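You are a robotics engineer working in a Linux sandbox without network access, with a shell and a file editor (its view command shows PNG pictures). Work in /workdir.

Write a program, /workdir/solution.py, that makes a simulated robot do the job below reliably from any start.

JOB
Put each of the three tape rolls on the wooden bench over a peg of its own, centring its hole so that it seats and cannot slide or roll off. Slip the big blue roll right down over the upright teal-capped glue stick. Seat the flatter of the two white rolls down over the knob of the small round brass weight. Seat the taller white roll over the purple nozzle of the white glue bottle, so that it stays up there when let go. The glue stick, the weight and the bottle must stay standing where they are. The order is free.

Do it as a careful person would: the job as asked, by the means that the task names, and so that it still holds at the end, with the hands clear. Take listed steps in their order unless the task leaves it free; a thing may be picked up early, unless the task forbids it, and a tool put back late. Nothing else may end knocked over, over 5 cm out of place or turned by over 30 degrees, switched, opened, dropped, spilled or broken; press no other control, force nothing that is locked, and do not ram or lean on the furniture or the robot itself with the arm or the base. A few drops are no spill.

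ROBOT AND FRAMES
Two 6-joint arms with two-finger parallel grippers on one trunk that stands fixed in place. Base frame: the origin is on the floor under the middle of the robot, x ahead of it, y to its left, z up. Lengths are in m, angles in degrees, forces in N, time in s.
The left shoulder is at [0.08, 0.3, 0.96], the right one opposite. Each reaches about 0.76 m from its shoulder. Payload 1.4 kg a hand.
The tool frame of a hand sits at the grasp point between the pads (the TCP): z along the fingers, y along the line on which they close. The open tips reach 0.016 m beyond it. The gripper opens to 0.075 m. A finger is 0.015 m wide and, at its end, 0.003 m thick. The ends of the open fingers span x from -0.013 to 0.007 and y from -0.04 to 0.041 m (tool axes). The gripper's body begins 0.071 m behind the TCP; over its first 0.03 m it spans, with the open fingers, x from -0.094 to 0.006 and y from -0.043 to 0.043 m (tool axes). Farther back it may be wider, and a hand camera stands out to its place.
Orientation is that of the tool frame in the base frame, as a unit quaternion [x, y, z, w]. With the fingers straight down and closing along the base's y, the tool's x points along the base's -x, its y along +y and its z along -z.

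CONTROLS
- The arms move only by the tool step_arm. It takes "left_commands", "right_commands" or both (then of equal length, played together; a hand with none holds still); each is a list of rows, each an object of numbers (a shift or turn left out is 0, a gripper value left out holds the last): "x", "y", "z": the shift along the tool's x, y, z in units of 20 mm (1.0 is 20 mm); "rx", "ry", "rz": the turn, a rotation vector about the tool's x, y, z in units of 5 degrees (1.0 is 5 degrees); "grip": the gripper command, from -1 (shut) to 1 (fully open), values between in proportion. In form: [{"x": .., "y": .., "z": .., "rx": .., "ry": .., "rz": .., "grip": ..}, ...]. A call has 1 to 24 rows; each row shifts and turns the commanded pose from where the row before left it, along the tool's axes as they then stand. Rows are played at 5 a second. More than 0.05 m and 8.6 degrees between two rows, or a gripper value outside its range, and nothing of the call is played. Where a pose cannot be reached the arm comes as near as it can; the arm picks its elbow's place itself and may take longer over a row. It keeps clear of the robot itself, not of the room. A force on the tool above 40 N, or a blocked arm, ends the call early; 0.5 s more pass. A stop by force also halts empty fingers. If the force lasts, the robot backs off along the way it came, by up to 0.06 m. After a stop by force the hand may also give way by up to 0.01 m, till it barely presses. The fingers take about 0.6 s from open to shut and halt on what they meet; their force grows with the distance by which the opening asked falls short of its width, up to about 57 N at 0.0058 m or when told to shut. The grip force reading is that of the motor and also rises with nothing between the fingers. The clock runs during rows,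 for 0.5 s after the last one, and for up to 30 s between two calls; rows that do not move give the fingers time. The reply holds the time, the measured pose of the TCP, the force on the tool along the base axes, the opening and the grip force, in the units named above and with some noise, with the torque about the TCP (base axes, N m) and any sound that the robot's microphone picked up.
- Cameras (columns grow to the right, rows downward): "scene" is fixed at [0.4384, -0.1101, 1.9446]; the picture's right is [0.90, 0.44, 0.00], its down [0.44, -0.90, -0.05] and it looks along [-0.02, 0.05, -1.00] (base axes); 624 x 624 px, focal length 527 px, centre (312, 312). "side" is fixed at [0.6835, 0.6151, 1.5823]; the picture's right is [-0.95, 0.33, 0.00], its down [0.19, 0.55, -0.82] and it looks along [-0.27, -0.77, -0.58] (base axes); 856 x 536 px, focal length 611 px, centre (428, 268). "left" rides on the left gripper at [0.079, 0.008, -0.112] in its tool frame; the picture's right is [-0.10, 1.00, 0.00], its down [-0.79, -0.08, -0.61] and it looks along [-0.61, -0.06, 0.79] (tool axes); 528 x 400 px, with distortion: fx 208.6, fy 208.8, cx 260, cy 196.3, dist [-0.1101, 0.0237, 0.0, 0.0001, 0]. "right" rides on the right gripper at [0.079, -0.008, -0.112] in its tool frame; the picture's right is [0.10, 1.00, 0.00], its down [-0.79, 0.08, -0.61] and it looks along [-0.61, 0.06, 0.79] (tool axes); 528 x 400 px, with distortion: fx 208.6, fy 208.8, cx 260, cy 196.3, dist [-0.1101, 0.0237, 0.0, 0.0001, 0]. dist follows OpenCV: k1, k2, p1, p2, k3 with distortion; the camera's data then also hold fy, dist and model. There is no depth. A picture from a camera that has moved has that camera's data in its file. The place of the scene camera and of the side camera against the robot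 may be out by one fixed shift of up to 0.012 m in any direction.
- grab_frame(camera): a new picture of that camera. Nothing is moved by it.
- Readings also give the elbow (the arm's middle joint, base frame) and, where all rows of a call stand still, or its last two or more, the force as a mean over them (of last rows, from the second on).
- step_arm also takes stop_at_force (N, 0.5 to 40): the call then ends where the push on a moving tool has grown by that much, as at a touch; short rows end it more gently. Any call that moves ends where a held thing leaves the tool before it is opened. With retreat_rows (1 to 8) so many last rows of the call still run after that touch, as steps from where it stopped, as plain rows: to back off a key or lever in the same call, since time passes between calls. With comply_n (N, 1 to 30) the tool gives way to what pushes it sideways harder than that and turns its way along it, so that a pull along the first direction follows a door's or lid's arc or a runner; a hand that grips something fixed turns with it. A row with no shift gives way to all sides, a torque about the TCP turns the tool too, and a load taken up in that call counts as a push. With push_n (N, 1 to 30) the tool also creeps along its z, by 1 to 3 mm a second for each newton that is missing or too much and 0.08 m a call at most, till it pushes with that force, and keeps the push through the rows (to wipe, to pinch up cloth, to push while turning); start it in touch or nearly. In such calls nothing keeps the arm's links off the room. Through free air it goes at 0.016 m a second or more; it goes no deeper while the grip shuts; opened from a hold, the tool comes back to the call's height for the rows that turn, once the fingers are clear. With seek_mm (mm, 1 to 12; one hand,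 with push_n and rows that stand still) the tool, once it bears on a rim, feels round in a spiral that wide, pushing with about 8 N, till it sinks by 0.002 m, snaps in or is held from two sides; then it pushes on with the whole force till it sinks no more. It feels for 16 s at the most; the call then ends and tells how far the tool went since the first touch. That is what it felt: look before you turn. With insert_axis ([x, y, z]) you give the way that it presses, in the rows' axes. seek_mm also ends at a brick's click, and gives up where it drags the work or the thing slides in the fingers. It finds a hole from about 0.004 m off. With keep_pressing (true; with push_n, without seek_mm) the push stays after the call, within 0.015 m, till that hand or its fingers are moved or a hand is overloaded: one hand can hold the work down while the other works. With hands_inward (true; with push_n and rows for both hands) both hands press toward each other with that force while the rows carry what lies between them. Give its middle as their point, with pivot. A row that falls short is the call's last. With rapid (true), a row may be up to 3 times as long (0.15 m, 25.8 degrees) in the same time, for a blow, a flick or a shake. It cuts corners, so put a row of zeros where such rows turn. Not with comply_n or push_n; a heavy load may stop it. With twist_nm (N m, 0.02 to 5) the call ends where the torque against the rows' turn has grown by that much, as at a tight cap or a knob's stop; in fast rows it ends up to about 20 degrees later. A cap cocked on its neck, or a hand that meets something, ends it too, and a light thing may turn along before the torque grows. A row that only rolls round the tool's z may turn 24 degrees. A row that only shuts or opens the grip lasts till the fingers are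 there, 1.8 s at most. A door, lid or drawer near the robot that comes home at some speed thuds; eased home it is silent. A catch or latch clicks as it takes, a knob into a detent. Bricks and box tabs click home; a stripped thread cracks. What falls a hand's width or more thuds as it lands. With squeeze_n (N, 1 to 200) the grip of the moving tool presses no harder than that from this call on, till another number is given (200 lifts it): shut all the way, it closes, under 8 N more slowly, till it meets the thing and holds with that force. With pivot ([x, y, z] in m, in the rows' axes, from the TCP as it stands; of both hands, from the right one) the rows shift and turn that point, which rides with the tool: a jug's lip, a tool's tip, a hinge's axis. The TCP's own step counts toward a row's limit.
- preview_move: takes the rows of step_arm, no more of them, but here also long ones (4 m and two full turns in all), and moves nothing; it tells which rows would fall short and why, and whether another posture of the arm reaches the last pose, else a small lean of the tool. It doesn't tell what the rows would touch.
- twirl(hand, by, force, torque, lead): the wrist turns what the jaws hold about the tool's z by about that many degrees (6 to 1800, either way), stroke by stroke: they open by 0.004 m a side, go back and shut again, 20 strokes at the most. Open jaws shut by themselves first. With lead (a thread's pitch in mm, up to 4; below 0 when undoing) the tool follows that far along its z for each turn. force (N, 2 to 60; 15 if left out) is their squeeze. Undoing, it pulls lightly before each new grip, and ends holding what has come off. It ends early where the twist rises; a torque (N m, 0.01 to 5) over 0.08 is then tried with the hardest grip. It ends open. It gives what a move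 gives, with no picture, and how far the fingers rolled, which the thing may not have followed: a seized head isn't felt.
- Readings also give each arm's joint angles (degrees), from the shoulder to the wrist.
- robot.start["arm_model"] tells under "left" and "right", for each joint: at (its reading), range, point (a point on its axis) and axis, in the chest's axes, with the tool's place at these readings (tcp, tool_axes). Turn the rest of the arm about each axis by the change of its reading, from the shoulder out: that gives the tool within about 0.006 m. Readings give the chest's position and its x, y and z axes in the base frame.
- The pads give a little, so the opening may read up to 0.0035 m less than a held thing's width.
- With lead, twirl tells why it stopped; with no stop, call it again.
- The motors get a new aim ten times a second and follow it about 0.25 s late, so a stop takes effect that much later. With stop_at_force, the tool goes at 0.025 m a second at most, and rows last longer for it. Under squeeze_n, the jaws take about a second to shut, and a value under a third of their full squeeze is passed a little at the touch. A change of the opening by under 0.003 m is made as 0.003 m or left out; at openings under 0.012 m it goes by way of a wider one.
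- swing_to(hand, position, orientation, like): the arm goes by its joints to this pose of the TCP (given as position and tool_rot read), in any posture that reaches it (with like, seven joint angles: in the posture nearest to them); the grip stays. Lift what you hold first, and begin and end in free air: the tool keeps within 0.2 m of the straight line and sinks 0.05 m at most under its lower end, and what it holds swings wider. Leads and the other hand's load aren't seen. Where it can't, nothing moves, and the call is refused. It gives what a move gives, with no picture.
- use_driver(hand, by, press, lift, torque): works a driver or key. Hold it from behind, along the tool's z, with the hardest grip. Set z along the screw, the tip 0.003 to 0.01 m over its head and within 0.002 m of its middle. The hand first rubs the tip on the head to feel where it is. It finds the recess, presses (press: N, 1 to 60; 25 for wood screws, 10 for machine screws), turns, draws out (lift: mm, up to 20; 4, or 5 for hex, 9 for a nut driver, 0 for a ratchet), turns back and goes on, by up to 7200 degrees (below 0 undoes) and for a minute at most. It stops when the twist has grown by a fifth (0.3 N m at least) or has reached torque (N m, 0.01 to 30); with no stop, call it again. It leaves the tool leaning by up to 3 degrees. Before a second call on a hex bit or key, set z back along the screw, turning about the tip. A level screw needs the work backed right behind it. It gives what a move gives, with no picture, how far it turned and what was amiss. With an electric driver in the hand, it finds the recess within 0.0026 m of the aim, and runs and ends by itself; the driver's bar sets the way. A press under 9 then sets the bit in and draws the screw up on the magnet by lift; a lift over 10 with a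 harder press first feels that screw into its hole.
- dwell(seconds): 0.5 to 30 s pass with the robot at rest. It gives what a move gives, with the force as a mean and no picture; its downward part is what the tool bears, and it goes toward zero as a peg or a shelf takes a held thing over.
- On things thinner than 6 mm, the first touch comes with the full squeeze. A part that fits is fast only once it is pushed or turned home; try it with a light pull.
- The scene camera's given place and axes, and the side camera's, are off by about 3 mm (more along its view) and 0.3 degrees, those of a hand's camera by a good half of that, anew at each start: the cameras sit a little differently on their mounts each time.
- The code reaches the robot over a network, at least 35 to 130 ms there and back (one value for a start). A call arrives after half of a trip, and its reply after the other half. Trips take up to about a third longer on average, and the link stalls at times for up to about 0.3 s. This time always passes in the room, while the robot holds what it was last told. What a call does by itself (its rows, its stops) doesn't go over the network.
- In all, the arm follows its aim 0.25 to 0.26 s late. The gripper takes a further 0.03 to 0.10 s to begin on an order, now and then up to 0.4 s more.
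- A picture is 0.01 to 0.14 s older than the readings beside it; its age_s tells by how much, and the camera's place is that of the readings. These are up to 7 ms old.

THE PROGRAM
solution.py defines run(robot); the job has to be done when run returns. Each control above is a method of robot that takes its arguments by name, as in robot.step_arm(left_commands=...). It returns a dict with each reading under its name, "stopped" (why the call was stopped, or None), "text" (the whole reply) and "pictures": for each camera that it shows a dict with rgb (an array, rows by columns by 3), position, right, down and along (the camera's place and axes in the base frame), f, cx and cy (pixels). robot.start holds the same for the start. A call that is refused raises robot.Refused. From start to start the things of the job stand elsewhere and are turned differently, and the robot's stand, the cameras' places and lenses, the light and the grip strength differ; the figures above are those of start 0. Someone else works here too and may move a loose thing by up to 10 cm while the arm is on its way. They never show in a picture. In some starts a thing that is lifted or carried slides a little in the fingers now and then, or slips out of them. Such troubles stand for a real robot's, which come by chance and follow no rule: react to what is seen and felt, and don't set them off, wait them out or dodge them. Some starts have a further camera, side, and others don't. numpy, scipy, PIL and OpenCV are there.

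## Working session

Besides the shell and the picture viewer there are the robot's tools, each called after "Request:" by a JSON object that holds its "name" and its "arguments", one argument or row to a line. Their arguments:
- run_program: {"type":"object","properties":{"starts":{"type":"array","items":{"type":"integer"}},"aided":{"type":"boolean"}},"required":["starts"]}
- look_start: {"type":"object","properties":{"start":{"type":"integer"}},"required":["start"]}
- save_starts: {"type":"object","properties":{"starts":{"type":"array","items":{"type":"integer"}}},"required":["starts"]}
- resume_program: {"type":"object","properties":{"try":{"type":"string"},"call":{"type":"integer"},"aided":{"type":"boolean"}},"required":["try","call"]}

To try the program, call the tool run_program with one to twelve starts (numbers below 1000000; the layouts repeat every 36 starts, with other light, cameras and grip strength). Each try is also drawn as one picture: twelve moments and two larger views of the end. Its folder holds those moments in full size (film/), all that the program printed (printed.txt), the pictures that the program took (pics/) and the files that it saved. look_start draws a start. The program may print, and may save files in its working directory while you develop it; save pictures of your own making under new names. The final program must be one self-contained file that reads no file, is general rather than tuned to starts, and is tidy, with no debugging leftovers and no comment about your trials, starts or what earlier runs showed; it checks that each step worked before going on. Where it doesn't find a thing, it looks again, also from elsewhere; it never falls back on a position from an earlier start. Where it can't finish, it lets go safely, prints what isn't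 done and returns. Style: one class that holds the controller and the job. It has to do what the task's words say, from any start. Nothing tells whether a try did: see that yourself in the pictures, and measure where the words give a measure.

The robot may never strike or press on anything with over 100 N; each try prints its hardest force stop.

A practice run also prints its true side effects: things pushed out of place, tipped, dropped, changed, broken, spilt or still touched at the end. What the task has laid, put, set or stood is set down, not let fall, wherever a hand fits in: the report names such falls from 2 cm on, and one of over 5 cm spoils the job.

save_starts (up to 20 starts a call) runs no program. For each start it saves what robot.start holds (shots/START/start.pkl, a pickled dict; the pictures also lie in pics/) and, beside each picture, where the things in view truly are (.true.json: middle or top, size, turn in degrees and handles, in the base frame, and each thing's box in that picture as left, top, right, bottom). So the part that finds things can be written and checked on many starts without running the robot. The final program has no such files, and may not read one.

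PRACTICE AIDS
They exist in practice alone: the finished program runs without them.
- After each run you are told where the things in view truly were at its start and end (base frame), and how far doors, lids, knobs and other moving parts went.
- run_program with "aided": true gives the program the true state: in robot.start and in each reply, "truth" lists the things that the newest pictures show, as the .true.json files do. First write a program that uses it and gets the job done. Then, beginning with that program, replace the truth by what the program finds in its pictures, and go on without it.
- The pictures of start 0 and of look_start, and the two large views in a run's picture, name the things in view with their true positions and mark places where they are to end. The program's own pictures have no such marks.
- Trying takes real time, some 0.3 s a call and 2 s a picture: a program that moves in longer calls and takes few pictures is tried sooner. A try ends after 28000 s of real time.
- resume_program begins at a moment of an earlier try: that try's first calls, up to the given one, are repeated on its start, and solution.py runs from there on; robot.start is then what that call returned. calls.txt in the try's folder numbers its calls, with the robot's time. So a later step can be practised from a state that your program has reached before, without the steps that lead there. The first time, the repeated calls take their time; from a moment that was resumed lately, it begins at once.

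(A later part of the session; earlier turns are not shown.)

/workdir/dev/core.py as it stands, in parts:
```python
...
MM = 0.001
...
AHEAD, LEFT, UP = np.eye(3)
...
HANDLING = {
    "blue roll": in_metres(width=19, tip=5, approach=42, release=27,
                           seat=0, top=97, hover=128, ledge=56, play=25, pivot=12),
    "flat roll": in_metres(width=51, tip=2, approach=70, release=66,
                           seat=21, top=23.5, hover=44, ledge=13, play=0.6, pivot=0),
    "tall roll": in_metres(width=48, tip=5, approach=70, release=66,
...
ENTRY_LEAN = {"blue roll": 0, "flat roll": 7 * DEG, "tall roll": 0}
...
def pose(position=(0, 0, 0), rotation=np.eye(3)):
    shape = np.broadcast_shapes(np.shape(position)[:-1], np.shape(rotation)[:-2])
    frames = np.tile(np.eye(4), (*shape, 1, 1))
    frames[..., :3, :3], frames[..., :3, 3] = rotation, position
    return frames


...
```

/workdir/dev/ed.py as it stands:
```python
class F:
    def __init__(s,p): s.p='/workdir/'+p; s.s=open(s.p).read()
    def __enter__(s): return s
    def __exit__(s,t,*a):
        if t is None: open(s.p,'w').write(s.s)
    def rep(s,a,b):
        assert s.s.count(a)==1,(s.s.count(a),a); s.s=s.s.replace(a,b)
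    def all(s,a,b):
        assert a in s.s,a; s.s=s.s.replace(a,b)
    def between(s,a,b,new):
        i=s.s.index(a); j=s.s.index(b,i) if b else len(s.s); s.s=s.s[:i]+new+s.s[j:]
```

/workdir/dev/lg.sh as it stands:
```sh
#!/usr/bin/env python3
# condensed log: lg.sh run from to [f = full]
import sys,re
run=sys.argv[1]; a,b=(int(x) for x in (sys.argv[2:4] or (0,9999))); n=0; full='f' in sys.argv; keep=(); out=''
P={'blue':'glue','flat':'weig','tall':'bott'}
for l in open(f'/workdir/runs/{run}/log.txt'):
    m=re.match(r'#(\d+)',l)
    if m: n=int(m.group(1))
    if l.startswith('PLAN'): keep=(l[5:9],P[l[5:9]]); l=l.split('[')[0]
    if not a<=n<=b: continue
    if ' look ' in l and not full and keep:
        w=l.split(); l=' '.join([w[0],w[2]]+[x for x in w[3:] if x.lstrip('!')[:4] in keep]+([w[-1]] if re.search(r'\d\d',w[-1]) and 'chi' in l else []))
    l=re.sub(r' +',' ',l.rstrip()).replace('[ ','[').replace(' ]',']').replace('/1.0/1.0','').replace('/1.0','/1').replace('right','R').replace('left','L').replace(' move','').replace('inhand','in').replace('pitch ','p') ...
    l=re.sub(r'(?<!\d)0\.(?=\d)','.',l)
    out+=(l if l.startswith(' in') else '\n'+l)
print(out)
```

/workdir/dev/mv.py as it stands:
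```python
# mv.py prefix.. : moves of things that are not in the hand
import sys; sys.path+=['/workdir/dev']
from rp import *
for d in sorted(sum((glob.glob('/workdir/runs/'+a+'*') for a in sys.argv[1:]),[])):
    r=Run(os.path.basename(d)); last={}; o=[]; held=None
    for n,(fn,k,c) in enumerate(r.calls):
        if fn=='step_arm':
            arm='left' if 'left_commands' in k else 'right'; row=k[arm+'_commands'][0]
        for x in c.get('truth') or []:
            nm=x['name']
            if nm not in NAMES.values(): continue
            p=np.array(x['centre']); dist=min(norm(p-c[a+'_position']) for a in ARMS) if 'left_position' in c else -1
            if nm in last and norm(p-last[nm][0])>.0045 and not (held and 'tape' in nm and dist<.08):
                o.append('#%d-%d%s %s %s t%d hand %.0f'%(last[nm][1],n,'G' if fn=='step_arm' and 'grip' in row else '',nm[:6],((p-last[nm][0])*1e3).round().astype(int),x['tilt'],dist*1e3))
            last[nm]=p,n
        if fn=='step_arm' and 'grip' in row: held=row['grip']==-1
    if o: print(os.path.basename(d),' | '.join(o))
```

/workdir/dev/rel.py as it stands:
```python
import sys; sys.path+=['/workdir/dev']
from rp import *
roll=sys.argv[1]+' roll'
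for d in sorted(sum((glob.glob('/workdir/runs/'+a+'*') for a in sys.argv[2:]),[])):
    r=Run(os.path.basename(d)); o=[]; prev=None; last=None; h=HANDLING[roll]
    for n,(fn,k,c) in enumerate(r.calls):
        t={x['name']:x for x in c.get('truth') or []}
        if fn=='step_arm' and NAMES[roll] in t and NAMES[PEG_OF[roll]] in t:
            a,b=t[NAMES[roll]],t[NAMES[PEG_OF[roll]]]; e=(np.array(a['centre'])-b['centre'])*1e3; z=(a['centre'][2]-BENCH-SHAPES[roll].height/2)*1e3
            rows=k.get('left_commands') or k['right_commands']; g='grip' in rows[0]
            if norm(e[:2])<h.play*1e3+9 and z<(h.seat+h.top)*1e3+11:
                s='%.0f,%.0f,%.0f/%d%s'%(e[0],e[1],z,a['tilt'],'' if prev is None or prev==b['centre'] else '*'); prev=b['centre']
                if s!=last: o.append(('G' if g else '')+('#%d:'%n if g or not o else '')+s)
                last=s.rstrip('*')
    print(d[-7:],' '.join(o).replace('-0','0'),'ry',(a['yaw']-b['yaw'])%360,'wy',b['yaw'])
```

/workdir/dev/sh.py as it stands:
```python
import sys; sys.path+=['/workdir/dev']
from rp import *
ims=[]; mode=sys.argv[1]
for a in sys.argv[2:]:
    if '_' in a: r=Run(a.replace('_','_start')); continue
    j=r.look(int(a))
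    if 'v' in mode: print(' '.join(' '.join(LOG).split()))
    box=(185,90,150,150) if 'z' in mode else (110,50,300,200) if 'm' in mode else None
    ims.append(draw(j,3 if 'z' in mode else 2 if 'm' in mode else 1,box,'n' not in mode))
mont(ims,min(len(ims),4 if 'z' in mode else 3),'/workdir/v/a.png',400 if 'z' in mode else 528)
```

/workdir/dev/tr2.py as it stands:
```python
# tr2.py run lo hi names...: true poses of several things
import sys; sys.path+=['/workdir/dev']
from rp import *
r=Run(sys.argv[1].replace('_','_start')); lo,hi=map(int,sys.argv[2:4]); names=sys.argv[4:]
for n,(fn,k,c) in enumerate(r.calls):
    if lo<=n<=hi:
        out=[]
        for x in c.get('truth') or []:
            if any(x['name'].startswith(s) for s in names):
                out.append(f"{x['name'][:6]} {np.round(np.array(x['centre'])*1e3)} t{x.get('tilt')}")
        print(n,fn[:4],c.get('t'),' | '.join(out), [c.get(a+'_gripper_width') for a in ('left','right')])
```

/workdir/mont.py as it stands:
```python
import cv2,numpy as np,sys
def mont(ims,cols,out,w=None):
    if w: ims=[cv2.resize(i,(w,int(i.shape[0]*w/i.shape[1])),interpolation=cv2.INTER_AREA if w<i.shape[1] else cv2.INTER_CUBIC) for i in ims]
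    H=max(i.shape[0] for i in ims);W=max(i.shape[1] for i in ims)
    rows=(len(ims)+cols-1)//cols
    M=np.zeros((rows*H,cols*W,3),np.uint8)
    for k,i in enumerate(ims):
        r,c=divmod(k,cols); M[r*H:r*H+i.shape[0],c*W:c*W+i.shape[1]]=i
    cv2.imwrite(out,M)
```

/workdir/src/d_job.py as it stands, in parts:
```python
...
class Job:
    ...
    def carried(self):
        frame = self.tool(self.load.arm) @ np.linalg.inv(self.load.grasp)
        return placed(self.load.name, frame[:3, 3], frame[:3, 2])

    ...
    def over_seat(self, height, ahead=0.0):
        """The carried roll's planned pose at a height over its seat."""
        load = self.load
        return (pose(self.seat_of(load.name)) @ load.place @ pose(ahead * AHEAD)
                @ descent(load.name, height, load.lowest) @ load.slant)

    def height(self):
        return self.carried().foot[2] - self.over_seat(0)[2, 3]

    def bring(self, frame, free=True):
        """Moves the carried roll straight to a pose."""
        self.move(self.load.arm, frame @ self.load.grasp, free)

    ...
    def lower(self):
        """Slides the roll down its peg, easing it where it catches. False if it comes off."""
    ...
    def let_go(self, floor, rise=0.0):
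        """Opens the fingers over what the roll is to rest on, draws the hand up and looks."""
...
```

Request:
{"name": "run_program", "arguments": {
  "starts": [548,368,476,224,584,620,728,764,800,85,86,87],
  "aided": true
}}

```text
start 548: the program ran to its end; ended at 265 s after 133 calls; force stops 0; side effects: none; picture: runs/026_start548/film.png
truly, at the start (base frame, m): masking tape middle [0.686, 0.238, 0.892], turned 136.0 degrees; glue stick middle [0.729, 0.054, 0.928], turned -180.0 degrees; narrow tape roll middle [0.552, -0.097, 0.886], turned -107.0 degrees; brass paper weight middle [0.743, -0.013, 0.902], turned 108.0 degrees; medium tape roll middle [0.542, -0.259, 0.892], turned 36.0 degrees; glue bottle middle [0.758, -0.222, 0.967], turned 125.0 degrees; light pad middle [0.71, 0.51, 0.888], turned -90.0 degrees; right press bench drawer middle [0.708, 0.133, 0.741], slid to 0.0 (shut 0.0, open 0.385); light pad key middle [0.62, 0.662, 0.897], slid to -0.0 (shut 0.0, open 0.002)
truly, at the end (base frame, m): masking tape middle [0.716, 0.069, 0.892], turned 136.0 degrees; glue stick middle [0.729, 0.054, 0.928], turned -180.0 degrees; narrow tape roll middle [0.746, -0.012, 0.907], turned -106.0 degrees; brass paper weight middle [0.745, -0.012, 0.902], turned 107.0 degrees; medium tape roll middle [0.758, -0.222, 1.042], turned 57.0 degrees; glue bottle middle [0.758, -0.222, 0.967], turned 124.0 degrees
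truly, parts that move: right press bench drawer slides from 0 (shut) to 385 (open) mm: 0 at the start, 0 to 0 on the way, 0 at the end; light pad key slides from 0 (shut) to 2 (open) mm: -0 at the start, -0 to -0 on the way, -0 at the end; screw press platen slides from 0 (shut) to 60 (open) mm: 0 at the start, 0 to 0 on the way, 0 at the end; screw press bar turns from 0 (shut) to 200 (open) degrees: 0 at the start, 0 to 0 on the way, 0 at the end
calls 133 pics 45 t 264.9 real 410

start 368: the program ran to its end; ended at 232 s after 105 calls; force stops 0; side effects: none; picture: runs/026_start368/film.png
truly, at the start (base frame, m): masking tape middle [0.686, 0.238, 0.892], turned 136.0 degrees; glue stick middle [0.729, 0.054, 0.928], turned -180.0 degrees; narrow tape roll middle [0.552, -0.097, 0.886], turned -107.0 degrees; brass paper weight middle [0.743, -0.013, 0.902], turned 108.0 degrees; medium tape roll middle [0.542, -0.259, 0.892], turned 36.0 degrees; glue bottle middle [0.758, -0.222, 0.967], turned 125.0 degrees; light pad middle [0.71, 0.51, 0.888], turned -90.0 degrees; right press bench drawer middle [0.708, 0.133, 0.741], slid to 0.0 (shut 0.0, open 0.385); light pad key middle [0.62, 0.662, 0.897], slid to -0.0 (shut 0.0, open 0.002)
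truly, at the end (base frame, m): masking tape middle [0.717, 0.069, 0.892], turned 122.0 degrees; glue stick middle [0.729, 0.054, 0.928], turned -180.0 degrees; narrow tape roll middle [0.744, -0.013, 0.907], turned -107.0 degrees; brass paper weight middle [0.744, -0.013, 0.902], turned 108.0 degrees; medium tape roll middle [0.759, -0.221, 1.042], turned 58.0 degrees; glue bottle middle [0.758, -0.222, 0.967], turned 124.0 degrees
truly, parts that move: right press bench drawer slides from 0 (shut) to 385 (open) mm: 0 at the start, 0 to 0 on the way, 0 at the end; light pad key slides from 0 (shut) to 2 (open) mm: -0 at the start, -0 to -0 on the way, -0 at the end; screw press platen slides from 0 (shut) to 60 (open) mm: 0 at the start, 0 to 0 on the way, 0 at the end; screw press bar turns from 0 (shut) to 200 (open) degrees: 0 at the start, 0 to 0 on the way, 0 at the end
calls 105 pics 35 t 231.8 real 358

start 476: the program ran to its end; ended at 237 s after 109 calls; force stops 0; side effects: none; picture: runs/026_start476/film.png
truly, at the start (base frame, m): masking tape middle [0.686, 0.238, 0.892], turned 136.0 degrees; glue stick middle [0.729, 0.054, 0.928], turned -180.0 degrees; narrow tape roll middle [0.552, -0.097, 0.886], turned -107.0 degrees; brass paper weight middle [0.743, -0.013, 0.902], turned 108.0 degrees; medium tape roll middle [0.542, -0.259, 0.892], turned 36.0 degrees; glue bottle middle [0.758, -0.222, 0.967], turned 125.0 degrees; light pad middle [0.71, 0.51, 0.888], turned -90.0 degrees; right press bench drawer middle [0.708, 0.133, 0.741], slid to 0.0 (shut 0.0, open 0.385); light pad key middle [0.62, 0.662, 0.897], slid to -0.0 (shut 0.0, open 0.002)
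truly, at the end (base frame, m): masking tape middle [0.711, 0.068, 0.892], turned 129.0 degrees; glue stick middle [0.729, 0.054, 0.928], turned -180.0 degrees; narrow tape roll middle [0.744, -0.013, 0.907], turned -106.0 degrees; brass paper weight middle [0.743, -0.013, 0.902], turned 108.0 degrees; medium tape roll middle [0.759, -0.222, 1.042], turned 58.0 degrees; glue bottle middle [0.758, -0.222, 0.967], turned 124.0 degrees
truly, parts that move: right press bench drawer slides from 0 (shut) to 385 (open) mm: 0 at the start, 0 to 0 on the way, 0 at the end; light pad key slides from 0 (shut) to 2 (open) mm: -0 at the start, -0 to -0 on the way, -0 at the end; screw press platen slides from 0 (shut) to 60 (open) mm: 0 at the start, 0 to 0 on the way, 0 at the end; screw press bar turns from 0 (shut) to 200 (open) degrees: 0 at the start, 0 to 0 on the way, 0 at the end
calls 109 pics 39 t 236.6 real 375

start 224: the program ran to its end; ended at 230 s after 104 calls; force stops 0; side effects: none; picture: runs/026_start224/film.png
truly, at the start (base frame, m): masking tape middle [0.686, 0.238, 0.892], turned 136.0 degrees; glue stick middle [0.729, 0.054, 0.928], turned -180.0 degrees; narrow tape roll middle [0.552, -0.097, 0.886], turned -107.0 degrees; brass paper weight middle [0.743, -0.013, 0.902], turned 108.0 degrees; medium tape roll middle [0.542, -0.259, 0.892], turned 36.0 degrees; glue bottle middle [0.758, -0.222, 0.967], turned 125.0 degrees; light pad middle [0.71, 0.51, 0.888], turned -90.0 degrees; right press bench drawer middle [0.708, 0.133, 0.741], slid to 0.0 (shut 0.0, open 0.385); light pad key middle [0.62, 0.662, 0.897], slid to -0.0 (shut 0.0, open 0.002)
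truly, at the end (base frame, m): masking tape middle [0.716, 0.066, 0.892], turned 117.0 degrees; glue stick middle [0.729, 0.054, 0.928], turned -180.0 degrees; narrow tape roll middle [0.743, -0.013, 0.907], turned -106.0 degrees; brass paper weight middle [0.743, -0.013, 0.902], turned 108.0 degrees; medium tape roll middle [0.757, -0.222, 1.042], turned 57.0 degrees; glue bottle middle [0.758, -0.222, 0.967], turned 125.0 degrees
truly, parts that move: right press bench drawer slides from 0 (shut) to 385 (open) mm: 0 at the start, 0 to 0 on the way, 0 at the end; light pad key slides from 0 (shut) to 2 (open) mm: -0 at the start, -0 to -0 on the way, -0 at the end; screw press platen slides from 0 (shut) to 60 (open) mm: 0 at the start, 0 to 0 on the way, 0 at the end; screw press bar turns from 0 (shut) to 200 (open) degrees: 0 at the start, 0 to 0 on the way, 0 at the end
calls 104 pics 37 t 229.7 real 372

start 584: the program ran to its end; ended at 230 s after 102 calls; force stops 0; side effects: none; picture: runs/026_start584/film.png
truly, at the start (base frame, m): masking tape middle [0.686, 0.238, 0.892], turned 136.0 degrees; glue stick middle [0.729, 0.054, 0.928], turned -180.0 degrees; narrow tape roll middle [0.552, -0.097, 0.886], turned -107.0 degrees; brass paper weight middle [0.743, -0.013, 0.902], turned 108.0 degrees; medium tape roll middle [0.542, -0.259, 0.892], turned 36.0 degrees; glue bottle middle [0.758, -0.222, 0.967], turned 125.0 degrees; light pad middle [0.71, 0.51, 0.888], turned -90.0 degrees; right press bench drawer middle [0.708, 0.133, 0.741], slid to 0.0 (shut 0.0, open 0.385); light pad key middle [0.62, 0.662, 0.897], slid to -0.0 (shut 0.0, open 0.002)
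truly, at the end (base frame, m): masking tape middle [0.716, 0.063, 0.892], turned 118.0 degrees; glue stick middle [0.729, 0.054, 0.928], turned -180.0 degrees; narrow tape roll middle [0.744, -0.014, 0.907], turned -106.0 degrees; brass paper weight middle [0.743, -0.013, 0.902], turned 108.0 degrees; medium tape roll middle [0.76, -0.222, 1.042], turned 18.0 degrees; glue bottle middle [0.758, -0.222, 0.967], turned 125.0 degrees
truly, parts that move: right press bench drawer slides from 0 (shut) to 385 (open) mm: 0 at the start, 0 to 0 on the way, 0 at the end; light pad key slides from 0 (shut) to 2 (open) mm: -0 at the start, -0 to -0 on the way, -0 at the end; screw press platen slides from 0 (shut) to 60 (open) mm: 0 at the start, 0 to 0 on the way, 0 at the end; screw press bar turns from 0 (shut) to 200 (open) degrees: 0 at the start, 0 to 0 on the way, 0 at the end
calls 102 pics 35 t 229.7 real 363

start 620: the program ran to its end; ended at 215 s after 93 calls; force stops 0; side effects: none; picture: runs/026_start620/film.png
truly, at the start (base frame, m): masking tape middle [0.686, 0.238, 0.892], turned 136.0 degrees; glue stick middle [0.729, 0.054, 0.928], turned -180.0 degrees; narrow tape roll middle [0.552, -0.097, 0.886], turned -107.0 degrees; brass paper weight middle [0.743, -0.013, 0.902], turned 108.0 degrees; medium tape roll middle [0.542, -0.259, 0.892], turned 36.0 degrees; glue bottle middle [0.758, -0.222, 0.967], turned 125.0 degrees; light pad middle [0.71, 0.51, 0.888], turned -90.0 degrees; right press bench drawer middle [0.708, 0.133, 0.741], slid to 0.0 (shut 0.0, open 0.385); light pad key middle [0.62, 0.662, 0.897], slid to -0.0 (shut 0.0, open 0.002)
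truly, at the end (base frame, m): masking tape middle [0.713, 0.067, 0.892], turned 121.0 degrees; glue stick middle [0.729, 0.054, 0.928], turned -180.0 degrees; narrow tape roll middle [0.744, -0.013, 0.907], turned -107.0 degrees; brass paper weight middle [0.744, -0.013, 0.902], turned 108.0 degrees; medium tape roll middle [0.758, -0.223, 1.042], turned 58.0 degrees; glue bottle middle [0.758, -0.222, 0.967], turned 125.0 degrees
truly, parts that move: right press bench drawer slides from 0 (shut) to 385 (open) mm: 0 at the start, 0 to 0 on the way, 0 at the end; light pad key slides from 0 (shut) to 2 (open) mm: -0 at the start, -0 to -0 on the way, -0 at the end; screw press platen slides from 0 (shut) to 60 (open) mm: 0 at the start, 0 to 0 on the way, 0 at the end; screw press bar turns from 0 (shut) to 200 (open) degrees: 0 at the start, 0 to 0 on the way, 0 at the end
calls 93 pics 34 t 214.9 real 334

start 728: the program ran to its end; ended at 230 s after 105 calls; force stops 0; side effects: none; picture: runs/026_start728/film.png
truly, at the start (base frame, m): masking tape middle [0.686, 0.238, 0.892], turned 136.0 degrees; glue stick middle [0.729, 0.054, 0.928], turned -180.0 degrees; narrow tape roll middle [0.552, -0.097, 0.886], turned -107.0 degrees; brass paper weight middle [0.743, -0.013, 0.902], turned 108.0 degrees; medium tape roll middle [0.542, -0.259, 0.892], turned 36.0 degrees; glue bottle middle [0.758, -0.222, 0.967], turned 125.0 degrees; light pad middle [0.71, 0.51, 0.888], turned -90.0 degrees; right press bench drawer middle [0.708, 0.133, 0.741], slid to 0.0 (shut 0.0, open 0.385); light pad key middle [0.62, 0.662, 0.897], slid to -0.0 (shut 0.0, open 0.002)
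truly, at the end (base frame, m): masking tape middle [0.714, 0.065, 0.892], turned 127.0 degrees; glue stick middle [0.729, 0.054, 0.928], turned -180.0 degrees; narrow tape roll middle [0.744, -0.013, 0.907], turned -106.0 degrees; brass paper weight middle [0.743, -0.013, 0.902], turned 108.0 degrees; medium tape roll middle [0.759, -0.221, 1.042], turned 57.0 degrees; glue bottle middle [0.758, -0.222, 0.967], turned 125.0 degrees
truly, parts that move: right press bench drawer slides from 0 (shut) to 385 (open) mm: 0 at the start, 0 to 0 on the way, 0 at the end; light pad key slides from 0 (shut) to 2 (open) mm: -0 at the start, -0 to -0 on the way, -0 at the end; screw press platen slides from 0 (shut) to 60 (open) mm: 0 at the start, 0 to 0 on the way, 0 at the end; screw press bar turns from 0 (shut) to 200 (open) degrees: 0 at the start, 0 to 0 on the way, 0 at the end
calls 105 pics 38 t 229.5 real 351

start 764: the program ran to its end; ended at 263 s after 122 calls; force stops 0; side effects: none; picture: runs/026_start764/film.png
truly, at the start (base frame, m): masking tape middle [0.686, 0.238, 0.892], turned 136.0 degrees; glue stick middle [0.729, 0.054, 0.928], turned -180.0 degrees; narrow tape roll middle [0.552, -0.097, 0.886], turned -107.0 degrees; brass paper weight middle [0.743, -0.013, 0.902], turned 108.0 degrees; medium tape roll middle [0.542, -0.259, 0.892], turned 36.0 degrees; glue bottle middle [0.758, -0.222, 0.967], turned 125.0 degrees; light pad middle [0.71, 0.51, 0.888], turned -90.0 degrees; right press bench drawer middle [0.708, 0.133, 0.741], slid to 0.0 (shut 0.0, open 0.385); light pad key middle [0.62, 0.662, 0.897], slid to -0.0 (shut 0.0, open 0.002)
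truly, at the end (base frame, m): masking tape middle [0.712, 0.064, 0.892], turned 133.0 degrees; glue stick middle [0.729, 0.054, 0.929], turned -180.0 degrees; narrow tape roll middle [0.744, -0.013, 0.907], turned -106.0 degrees; brass paper weight middle [0.743, -0.013, 0.902], turned 108.0 degrees; medium tape roll middle [0.759, -0.221, 1.042], turned 58.0 degrees; glue bottle middle [0.758, -0.222, 0.967], turned 125.0 degrees
truly, parts that move: right press bench drawer slides from 0 (shut) to 385 (open) mm: 0 at the start, 0 to 0 on the way, 0 at the end; light pad key slides from 0 (shut) to 2 (open) mm: -0 at the start, -0 to -0 on the way, -0 at the end; screw press platen slides from 0 (shut) to 60 (open) mm: 0 at the start, 0 to 0 on the way, 0 at the end; screw press bar turns from 0 (shut) to 200 (open) degrees: 0 at the start, 0 to 0 on the way, 0 at the end
calls 122 pics 42 t 263.3 real 396

start 800: the program ran to its end; ended at 250 s after 124 calls; force stops 0; side effects: none; picture: runs/026_start800/film.png
truly, at the start (base frame, m): masking tape middle [0.686, 0.238, 0.892], turned 136.0 degrees; glue stick middle [0.729, 0.054, 0.928], turned -180.0 degrees; narrow tape roll middle [0.552, -0.097, 0.886], turned -107.0 degrees; brass paper weight middle [0.743, -0.013, 0.902], turned 108.0 degrees; medium tape roll middle [0.542, -0.259, 0.892], turned 36.0 degrees; glue bottle middle [0.758, -0.222, 0.967], turned 125.0 degrees; light pad middle [0.71, 0.51, 0.888], turned -90.0 degrees; right press bench drawer middle [0.708, 0.133, 0.741], slid to 0.0 (shut 0.0, open 0.385); light pad key middle [0.62, 0.662, 0.897], slid to -0.0 (shut 0.0, open 0.002)
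truly, at the end (base frame, m): masking tape middle [0.716, 0.066, 0.892], turned 134.0 degrees; glue stick middle [0.729, 0.054, 0.928], turned -180.0 degrees; narrow tape roll middle [0.745, -0.012, 0.907], turned -107.0 degrees; brass paper weight middle [0.745, -0.012, 0.902], turned 108.0 degrees; medium tape roll middle [0.758, -0.222, 1.042], turned 58.0 degrees; glue bottle middle [0.758, -0.222, 0.967], turned 125.0 degrees
truly, parts that move: right press bench drawer slides from 0 (shut) to 385 (open) mm: 0 at the start, 0 to 0 on the way, 0 at the end; light pad key slides from 0 (shut) to 2 (open) mm: -0 at the start, -0 to -0 on the way, -0 at the end; screw press platen slides from 0 (shut) to 60 (open) mm: 0 at the start, 0 to 0 on the way, 0 at the end; screw press bar turns from 0 (shut) to 200 (open) degrees: 0 at the start, 0 to 0 on the way, 0 at the end
calls 124 pics 45 t 250.3 real 382

start 85: the program ran to its end; ended at 198 s after 102 calls; force stops 0; side effects: none; picture: runs/026_start85/film.png
truly, at the start (base frame, m): masking tape middle [0.551, 0.228, 0.892], turned -25.0 degrees; glue stick middle [0.516, 0.112, 0.928], turned 36.0 degrees; narrow tape roll middle [0.417, 0.029, 0.886], turned -81.0 degrees; brass paper weight middle [0.575, -0.064, 0.902], turned -39.0 degrees; medium tape roll middle [0.429, -0.076, 0.892], turned -44.0 degrees; glue bottle middle [0.554, -0.286, 0.967], turned 74.0 degrees; light pad middle [0.61, 0.51, 0.888], turned -90.0 degrees; right press bench drawer middle [0.608, 0.133, 0.741], slid to 0.0 (shut 0.0, open 0.385); light pad key middle [0.52, 0.662, 0.897], slid to -0.0 (shut 0.0, open 0.002)
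truly, at the end (base frame, m): masking tape middle [0.517, 0.118, 0.892], turned -35.0 degrees; glue stick middle [0.516, 0.112, 0.928], turned 36.0 degrees; narrow tape roll middle [0.575, -0.064, 0.907], turned -100.0 degrees; brass paper weight middle [0.575, -0.064, 0.902], turned -39.0 degrees; medium tape roll middle [0.555, -0.285, 1.042], turned -73.0 degrees; glue bottle middle [0.554, -0.286, 0.967], turned 75.0 degrees; light pad middle [0.61, 0.51, 0.888], turned -90.0 degrees
truly, parts that move: right press bench drawer slides from 0 (shut) to 385 (open) mm: 0 at the start, 0 to 0 on the way, 0 at the end; light pad key slides from 0 (shut) to 2 (open) mm: -0 at the start, -0 to -0 on the way, -0 at the end; screw press platen slides from 0 (shut) to 60 (open) mm: 0 at the start, 0 to 0 on the way, 0 at the end; screw press bar turns from 0 (shut) to 200 (open) degrees: 0 at the start, 0 to 0 on the way, 0 at the end
calls 102 pics 38 t 198.4 real 285

start 86: the program ran to its end; ended at 193 s after 96 calls; force stops 0; side effects: none; picture: runs/026_start86/film.png
truly, at the start (base frame, m): masking tape middle [0.47, 0.116, 0.892], turned -83.0 degrees; glue stick middle [0.546, 0.009, 0.928], turned 100.0 degrees; narrow tape roll middle [0.404, -0.023, 0.886], turned -17.0 degrees; brass paper weight middle [0.524, -0.114, 0.902], turned -136.0 degrees; medium tape roll middle [0.408, -0.128, 0.892], turned -54.0 degrees; glue bottle middle [0.55, -0.273, 0.967], turned 119.0 degrees; light pad middle [0.56, 0.46, 0.888], turned -90.0 degrees; light pad key middle [0.47, 0.612, 0.897], slid to -0.0 (shut 0.0, open 0.002); right press bench drawer middle [0.558, 0.083, 0.741], slid to 0.0 (shut 0.0, open 0.385)
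truly, at the end (base frame, m): masking tape middle [0.541, 0.012, 0.892], turned -108.0 degrees; glue stick middle [0.546, 0.009, 0.928], turned 100.0 degrees; narrow tape roll middle [0.525, -0.113, 0.907], turned -34.0 degrees; brass paper weight middle [0.524, -0.114, 0.902], turned -136.0 degrees; medium tape roll middle [0.552, -0.273, 1.042], turned -77.0 degrees; glue bottle middle [0.55, -0.273, 0.967], turned 119.0 degrees; light pad middle [0.56, 0.46, 0.888], turned -90.0 degrees; light pad key middle [0.47, 0.612, 0.897], slid to -0.0 (shut 0.0, open 0.002)
truly, parts that move: light pad key slides from 0 (shut) to 2 (open) mm: -0 at the start, -0 to -0 on the way, -0 at the end; right press bench drawer slides from 0 (shut) to 385 (open) mm: 0 at the start, 0 to 0 on the way, 0 at the end; screw press platen slides from 0 (shut) to 60 (open) mm: 0 at the start, 0 to 0 on the way, 0 at the end; screw press bar turns from 0 (shut) to 200 (open) degrees: 0 at the start, 0 to 0 on the way, 0 at the end
calls 96 pics 34 t 192.8 real 279

start 87: the program ran to its end; ended at 218 s after 105 calls; force stops 0; side effects: none; picture: runs/026_start87/film.png
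truly, at the start (base frame, m): masking tape middle [0.501, 0.143, 0.892], turned 120.0 degrees; glue stick middle [0.659, 0.072, 0.928], turned 114.0 degrees; narrow tape roll middle [0.44, -0.018, 0.886], turned 176.0 degrees; brass paper weight middle [0.68, -0.134, 0.902], turned 31.0 degrees; medium tape roll middle [0.526, -0.176, 0.892], turned 82.0 degrees; glue bottle middle [0.531, -0.083, 0.967], turned 129.0 degrees; light pad middle [0.61, 0.51, 0.888], turned -90.0 degrees; right press bench drawer middle [0.608, 0.133, 0.741], slid to 0.0 (shut 0.0, open 0.385)
truly, at the end (base frame, m): masking tape middle [0.649, 0.072, 0.892], turned 97.0 degrees; glue stick middle [0.659, 0.072, 0.928], turned 114.0 degrees; narrow tape roll middle [0.68, -0.134, 0.909], turned 164.0 degrees; brass paper weight middle [0.68, -0.134, 0.902], turned 31.0 degrees; medium tape roll middle [0.532, -0.082, 1.042], turned 72.0 degrees; glue bottle middle [0.531, -0.083, 0.967], turned 129.0 degrees; light pad middle [0.61, 0.51, 0.888], turned -90.0 degrees
truly, parts that move: right press bench drawer slides from 0 (shut) to 385 (open) mm: 0 at the start, 0 to 0 on the way, 0 at the end; screw press platen slides from 0 (shut) to 60 (open) mm: 0 at the start, 0 to 0 on the way, 0 at the end; screw press bar turns from 0 (shut) to 200 (open) degrees: 0 at the start, 0 to 0 on the way, 0 at the end
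calls 105 pics 36 t 218.0 real 308
```

```bash
cd /workdir && python3 dev/rel.py flat 026 | cut -c1-330; python3 dev/mv.py 026; python3 dev/tr2.py 026_87 28 48 narrow brass | grep step; ls -d runs/0[12]*_start{15,19,51,55} 
```

```text
tart224 #27:-6,-1,47/5 -5,-2,46/6 -5,0,55/6 -5,0,52/6 -6,-1,48/6 -6,-1,54/6 -5,-2,55/6 -6,-2,50/6 0,0,36/4 G#39:0,0,21/0 ry 146.0 wy 108.0
tart368 #26:-5,-2,48/6 -6,-2,45/6 0,0,42/4* G#32:0,0,21/0 ry 145.0 wy 108.0
tart476 #25:-5,-2,53/4 -6,-2,47/4 -5,-2,47/4 -5,-2,49/5 -5,-2,55/5 1,1,47/4 -7,-3,48/5 -5,-2,52/6 0,0,37/3 G#43:1,0,21/0 ry 146.0 wy 108.0
tart548 #26:-5,-1,51/5 -5,-1,51/4 0,-2,45/4* -7,-4,45/6 -6,-4,47/6 -7,-5,53/7 -6,-3,55/7 -6,-3,50/6 -6,-3,48/6 -7,-4,47/6 -6,-3,53/6 -7,-3,48/6 -5,-3,47/6 -7,-3,45/6 -6,-3,48/7 -5,-3,52/7 -1,0,42/4* G#59:1,0,21/0 ry 147.0 wy 107.0
tart584 #29:-5,-3,50/5 0,0,38/4 G#32:1,0,21/0 G#66:1,-1,21/0 ry 146.0 wy 108.0
tart620 #26:-5,-2,50/6 -1,0,36/4* G#29:0,0,21/0 ry 145.0 wy 108.0
tart728 #26:-5,-2,51/6 0,0,40/4 G#29:1,0,21/0 ry 146.0 wy 108.0
tart764 #27:-7,-2,49/6 -6,-4,53/3 -7,-4,46/3 -5,-3,55/3 -6,-3,46/3 -6,-3,52/3 -5,-2,44/3 -5,-2,55/5 -7,-3,51/5 0,0,40/5 G#50:1,0,21/0 ry 146.0 wy 108.0
tart800 #28:-6,-1,50/7 -7,-3,48/6 -6,-3,52/7 0,0,43/5 -7,-3,48/5 -7,-3,53/6 3,0,46/4 -2,-1,54/6 0,0,37/4* G#55:0,0,21/0 ry 145.0 wy 108.0
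start85 #61:-9,-3,51/12 -6,-1,52/12 -5,-4,52/12 -1,0,40/11 0,0,26/4 0,0,22/1 G#69:0,0,21/0 ry 299.0 wy -39.0
start86 #26:-6,-2,51/11 0,0,39/9 1,0,26/2 1,1,22/0 G#31:1,1,21/0 ry 102.0 wy -136.0
start87 #87:-7,-2,51/11 -1,0,39/9 0,0,38/3 0,0,37/9 0,0,30/3 0,0,25/1 1,0,25/1 1,0,24/3 1,0,25/1 1,0,24/3 1,0,25/1 G#100:0,0,23/5 ry 133.0 wy 31.0
28 step 63.5 narrow [440. -18. 886.] t0 | brass  [ 680. -134.  902.] t0 [0.0178, 0.0749]
29 step 65.8 narrow [440. -18. 886.] t0 | brass  [ 680. -134.  902.] t0 [0.0178, 0.0749]
30 step 67.7 narrow [440. -18. 886.] t0 | brass  [ 680. -134.  902.] t0 [0.0178, 0.0749]
31 step 69.3 narrow [440. -18. 886.] t0 | brass  [ 680. -134.  902.] t0 [0.0178, 0.0749]
32 step 70.6 narrow [440. -18. 886.] t0 | brass  [ 680. -134.  902.] t0 [0.0178, 0.0749]
33 step 71.8 narrow [440. -18. 886.] t0 | brass  [ 680. -134.  902.] t0 [0.0267, 0.0749]
34 step 74.6 narrow [440. -18. 886.] t0 | brass  [ 680. -134.  902.] t0 [0.0267, 0.0749]
36 step 78.5 narrow [440. -18. 886.] t0 | brass  [ 680. -134.  902.] t0 [0.0267, 0.0749]
37 step 84.2 narrow [440. -18. 886.] t0 | brass  [ 680. -134.  902.] t0 [0.0267, 0.0749]
38 step 85.5 narrow [440. -18. 886.] t0 | brass  [ 680. -134.  902.] t0 [0.0267, 0.0749]
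40 step 88.6 narrow [440. -18. 886.] t0 | brass  [ 680. -134.  902.] t0 [0.0267, 0.0709]
41 step 93.5 narrow [440. -18. 886.] t0 | brass  [ 680. -134.  902.] t0 [0.0267, 0.0709]
43 step 96.6 narrow [440. -18. 886.] t0 | brass  [ 680. -134.  902.] t0 [0.0267, 0.0709]
45 step 99.1 narrow [440. -18. 886.] t0 | brass  [ 680. -134.  902.] t0 [0.0267, 0.0709]
47 step 101.1 narrow [440. -18. 886.] t0 | brass  [ 680. -134.  902.] t0 [0.0267, 0.0709]
48 step 103.3 narrow [440. -18. 886.] t0 | brass  [ 680. -134.  902.] t0 [0.0267, 0.0479]
runs/011_start15
runs/011_start19
runs/019_start15
runs/019_start19
runs/020_start51
runs/020_start55
```

```bash
cd /workdir && cat > dev/fin.py <<'E'
# final height and tilt of the flat roll in all runs
import sys; sys.path+=['/workdir/dev']
from rp import *
n=0
for d in sorted(glob.glob('/workdir/runs/0*')):
    b=os.path.basename(d)
    if int(b[:3])<int(sys.argv[1]) or not os.path.exists(d+'/calls.pkl'): continue
    calls=pickle.load(open(d+'/calls.pkl','rb'))[0]; T={}
    for c in calls:
        for x in c[2].get('truth') or []: T[x['name']]=x
    if not T: continue
    n+=1
    f,w=T['narrow tape roll'],T['brass paper weight']; rel=(np.array(f['centre'])-w['centre'])*1e3
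    t,bo=T['medium tape roll'],T['glue bottle']; r2=(np.array(t['centre'])-bo['centre'])*1e3
    if f['tilt']>0 or abs(rel[2]-5)>.5 or t['tilt']>1 or abs(r2[2]-75)>.5: print(b,int(b.split('start')[1])%36,'flat',rel,f['tilt'],'tall',r2,t['tilt'])
print(n); print(f); print(w); print(t)
E
python3 dev/fin.py 11; for r in 011 019 020; do python3 dev/rel.py flat $r | grep -E "start(15|19|51|55)" | cut -c1-300; done
```

```text
011_start10 10 flat [ 53. -44. -16.] 180 tall [ 1.  1. 75.] 0
011_start15 15 flat [0. 0. 7.] 5 tall [ 1.  1. 75.] 0
011_start19 19 flat [ 1. -1.  7.] 5 tall [ 1.  1. 75.] 0
012_start8 8 flat [-191.  -84.  -16.] 0 tall [ 1.  0. 75.] 0
013_start8 8 flat [-191.  -84.  -16.] 0 tall [-216.  -37.  -75.] 0
014_start44 8 flat [-191.  -84.  -16.] 0 tall [ 0.  0. 75.] 0
014_start8 8 flat [-191.  -84.  -16.] 0 tall [ 0. -1. 75.] 0
014_start80 8 flat [-191.  -84.  -16.] 0 tall [ 1.  1. 75.] 0
015_start44 8 flat [-102.  -64.  -16.] 0 tall [-216.  -37.  -75.] 0
015_start8 8 flat [-70.  -2. -16.] 0 tall [-216.  -37.  -75.] 0
015_start80 8 flat [-163.  -70.  -16.] 0 tall [-216.  -37.  -75.] 0
016_start44 8 flat [-3.  1.  5.] 0 tall [-216.  -37.  -75.] 0
016_start8 8 flat [2. 1. 5.] 0 tall [-216.  -37.  -75.] 0
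016_start80 8 flat [-1.  0.  5.] 0 tall [-216.  -37.  -75.] 0
018_start46 10 flat [-84.  28. -16.] 0 tall [-96. -67. -75.] 0
018_start8 8 flat [-191.  -84.  -16.] 0 tall [-216.  -37.  -75.] 0
019_start15 15 flat [0. 0. 7.] 5 tall [ 1.  1. 75.] 0
019_start19 19 flat [ 0. -1.  7.] 5 tall [ 3.  2. 75.] 0
019_start20 20 flat [-2. -1.  5.] 180 tall [ 4.  1. 75.] 0
019_start22 22 flat [0. 0. 5.] 180 tall [ 0.  0. 75.] 0
020_start116 8 flat [-191.  -84.  -16.] 0 tall [-216.  -37.  -75.] 0
020_start51 15 flat [0. 0. 7.] 5 tall [ 2.  1. 75.] 0
020_start55 19 flat [ 2. -1.  7.] 5 tall [-2.  0. 75.] 0
021_start224 8 flat [-1.  0. 23.] 8 tall [ 0.  0. 75.] 0
022_start74 2 flat [-9.  0. 23.] 52 tall [ 0.  1. 75.] 0
023_start224 8 flat [-129.  -55.  -16.] 0 tall [ 1.  0. 75.] 0
025_start584 8 flat [ 0.  3. 24.] 31 tall [ 1.  0. 75.] 0
026_start87 15 flat [0. 0. 7.] 5 tall [ 1.  1. 75.] 0
141
{'name': 'narrow tape roll', 'centre': [0.68, -0.134, 0.909], 'size': [0.052, 0.052, 0.012], 'yaw': 164.0, 'tilt': 5, 'foot_top_z': [0.9, 0.918]}
{'name': 'brass paper weight', 'centre': [0.68, -0.134, 0.902], 'size': [0.05, 0.05, 0.044], 'yaw': 31.0, 'tilt': 0, 'foot_top_z': [0.88, 0.924]}
{'name': 'medium tape roll', 'centre': [0.532, -0.082, 1.042], 'size': [0.05, 0.05, 0.025], 'yaw': 72.0, 'tilt': 0, 'foot_top_z': [1.03, 1.055]}
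start15 #93:5,-1,53/12 6,-1,55/11 5,-2,55/11 2,-2,51/10 2,1,52/11 -1,2,49/10 -1,2,50/10 -3,4,51/11 3,7,53/12 3,8,53/12 2,7,55/12 0,5,55/11 -1,5,53/11 -6,1,51/8 -6,-3,52/8 0,0,39/9 0,0,37/1 1,0,37/1 1,0,37/0 0,0,36/1 0,0,26/1 0,0,26/2 G#204:0,0,23/5 ry 114.0 wy 30.0
start19 #57:-6,3,50/13 -1,0,41/12 0,0,37/5 0,-1,28/4 1,0,25/2 2,-1,24/3 G#64:1,-1,23/5 ry 338.0 wy 137.0
start15 #145:-5,-3,47/11 -6,-2,47/11 -5,-2,50/11 -3,-1,54/13 -5,-2,51/12 4,1,55/12 -7,-2,54/7 0,0,40/9 0,0,27/1 0,0,26/1 G#170:0,0,23/5 ry 134.0 wy 30.0
start19 #73:-7,3,53/14 -1,0,41/14 0,0,33/7 0,0,24/4 0,-1,24/4 G#79:0,-1,23/5 ry 347.0 wy 137.0
start51 #88:-7,-2,53/11 -1,0,39/10 0,0,27/2 1,0,25/1 1,0,24/2 -1,0,25/1 0,0,24/2 -1,0,26/1 G#97:0,0,23/5 ry 123.0 wy 31.0
start55 #57:-5,2,48/13 -3,1,52/14 -5,3,47/13 -4,3,52/13 -4,2,52/13 -6,1,50/13 -5,2,51/13 -1,0,40/12 0,0,26/5 0,0,24/3 1,-1,24/3 1,0,24/5* 1,-1,24/3 1,1,24/5 2,-1,24/3 G#75:2,-1,23/5 ry 338.0 wy 137.0
```

```bash
cd /workdir && python3 - <<'E'
import json,numpy as np
o=[]
for s in range(36):
    t={x['name']:np.array(x['centre']) for x in json.load(open(f'shots/{s}/pics/000_scene.true.json'))['things']}
    p=t['light pad'][:2]+[.21,-.6]
    o.append((round((p[0]-t['brass paper weight'][0])*1e3),round((t['brass paper weight'][1]-p[1])*1e3),s))
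print(sorted(o)[:8])
o=[]
for s in range(36):
    t={x['name']:np.array(x['centre']) for x in json.load(open(f'shots/{s}/pics/000_scene.true.json'))['things']}
    p=t['light pad'][:2]+[.21,-.6]
    o.append((round((p[0]-t['glue stick'][0])*1e3),round((t['glue stick'][1]-p[1])*1e3),s))
print(sorted(o)[:8])
E
python3 dev/lg.sh 026_start87 84 105 | cut -c1-150; python3 dev/sh.py mn 026_87 102
```

```text
[(140, -44, 15), (140, -2, 19), (142, 3, 3), (152, 124, 24), (157, 48, 23), (159, -52, 12), (171, 126, 22), (173, -12, 26)]
[(158, 171, 10), (161, 162, 15), (161, 237, 19), (168, 118, 35), (169, 185, 11), (171, 134, 23), (175, 114, 6), (181, 179, 26)]

#84 R 17 [59.7 -11. -164.5] off [-.5 .2 .8]
#85 R weig:.97 flat:.76/.3/.9 in [8.3 -0. 15.7] p53.8 s-.0 t12.8 rel [-5.7 -2.9 65.1] err [-2.3 2.2 -.1] [-2.3 1.4 -0.]
#86 R 3 [1.2 1.3 -7.2] off [0. -.6 2.2]
#87 R 2 [-0. .4 -8.2] off [-.3 .9 -1.]
#88 R 1 [.3 -1.1 .9] off [-.4 -.5 -1.2]
#89 R weig:.98 flat:.82/.3/.8 in [8.3 -0. 15.7] p53.8 s-.0 t10.8 rel [-5.7 -2.2 50.4] err [-2.1 .9 -.8] [-2.3 1.4 0.]
#90 R 8 [7.4 .7 -15.6] off [-.3 -.8 4.5]
#91 R 11 [.8 -0. -12.8] off [.7 -.6 12.8]
#92 R 12 [-3.1 .4 .5] off [1.8 .7 -2.9]
#93 R 12 [-.9 -.7 -10.8] off [2.3 .7 5.3]
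#94 R 3 [-1.8 -.7 -8.2] off [1.8 .1 3.7]
#95 R 2 [-1.7 -.1 -5.4] off [2.6 .6 5.4]
#96 R 5 [-2. .6 1.2] off [1.7 -.7 -2.4]
#97 R 5 [-1.9 .7 -4.2] off [2.8 -.2 5.6]
#98 R 5 [-2.6 -2.2 1.2] off [1.9 .7 -2.5]
#99 R 6 [-2.1 -.7 -4.3] off [2.1 1.2 5.1]
#100 grip R {'grip': .7600000000000002} .066
#101 R 8 [0. 0. 60.] off [.8 -2.1 -3.2]
#102 R flat:.83/1/.8 weig:.90/1/.7
STEP park
#104 R 28 [-399.4 -170.6 102.2] off [-.1 -.4 .6]
#105 scene flat:.78/1/.9 !weig:.35/.9/.4
STEP park
STEP park
```

View /workdir/v/a.png

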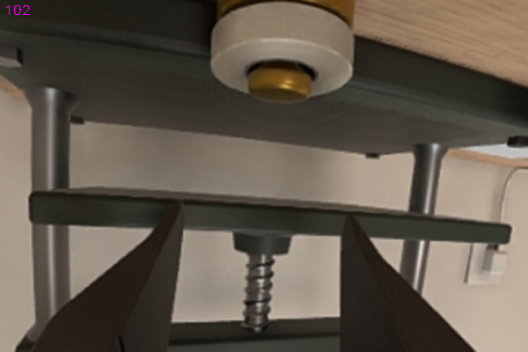

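```bash
cd /workdir && cat > /tmp/e.py <<'E'
import sys; sys.path.append('/workdir/dev')
from ed import *
with F('src/d_job.py') as f:
    f.between('    def lower(self):','    def let_go(','''    def lower(self):
        """Slides the threaded roll down its peg. False if it comes off again.

        Where it catches, it is eased to and fro; just short of its seat it is drawn back, off
        whatever stands behind the peg.
        """
        load, close_fit = self.load, bool(ENTRY_LEAN[self.load.name])
        if close_fit:
            load.place[:2, 3] += (self.carried().foot - self.over_seat(self.height())[:3, 3])[:2]
        easings = cycle(np.array([(-1.5, 0, 0), (0.5, 1.2, 0), (0, -2.4, 0), (1, 1.2, 0)]) * MM)
        near, last_steps = (6 * MM, 3) if close_fit else (11 * MM, 1)
        before, free = np.inf, not close_fit
        for _ in range(12):
            left = self.height() - load.lowest
            if left < 2 * MM + load.lowest / 5 or not last_steps:
                break
            last_steps -= left < near
            if before - left < 2.5 * MM:
                easing = -3 * MM * AHEAD if close_fit and left < near else next(easings)
                load.place, free = load.place @ pose(easing), False
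                self.bring(self.over_seat(self.height() + 1.5 * MM), free)
            before, rest = left, max(left - 0.04, 0.4 * left - 3 * MM, -MM)
            self.bring(self.over_seat(load.lowest + rest, -MM * close_fit), free and rest > 3 * MM)
        return self.height() < HANDLING[load.name].top - 2 * MM

''')
E
python3 /tmp/e.py && python3 build.py && grep -n -A32 "def lower" src/d_job.py | tail -12
```

```text
753-            before, rest = left, max(left - 0.04, 0.4 * left - 3 * MM, -MM)
754-            self.bring(self.over_seat(load.lowest + rest, -MM * close_fit), free and rest > 3 * MM)
755-        return self.height() < HANDLING[load.name].top - 2 * MM
756-
757-    def let_go(self, floor, rise=0.0):
758-        """Opens the fingers over what the roll is to rest on, draws the hand up and looks."""
759-        arm, roll = self.load.arm, self.carried()
760-        self.load = None
761-        doubt = [2 * MM, 2 * MM, 1.5 * MM + abs(roll.foot[2] - floor) / 2]
762-        self.relocate(placed(roll.name, [*roll.foot[:2], floor]), doubt)
763-        self.unsettled.add(roll.name)
764-        self.set_fingers(arm, HANDLING[roll.name].release)
```

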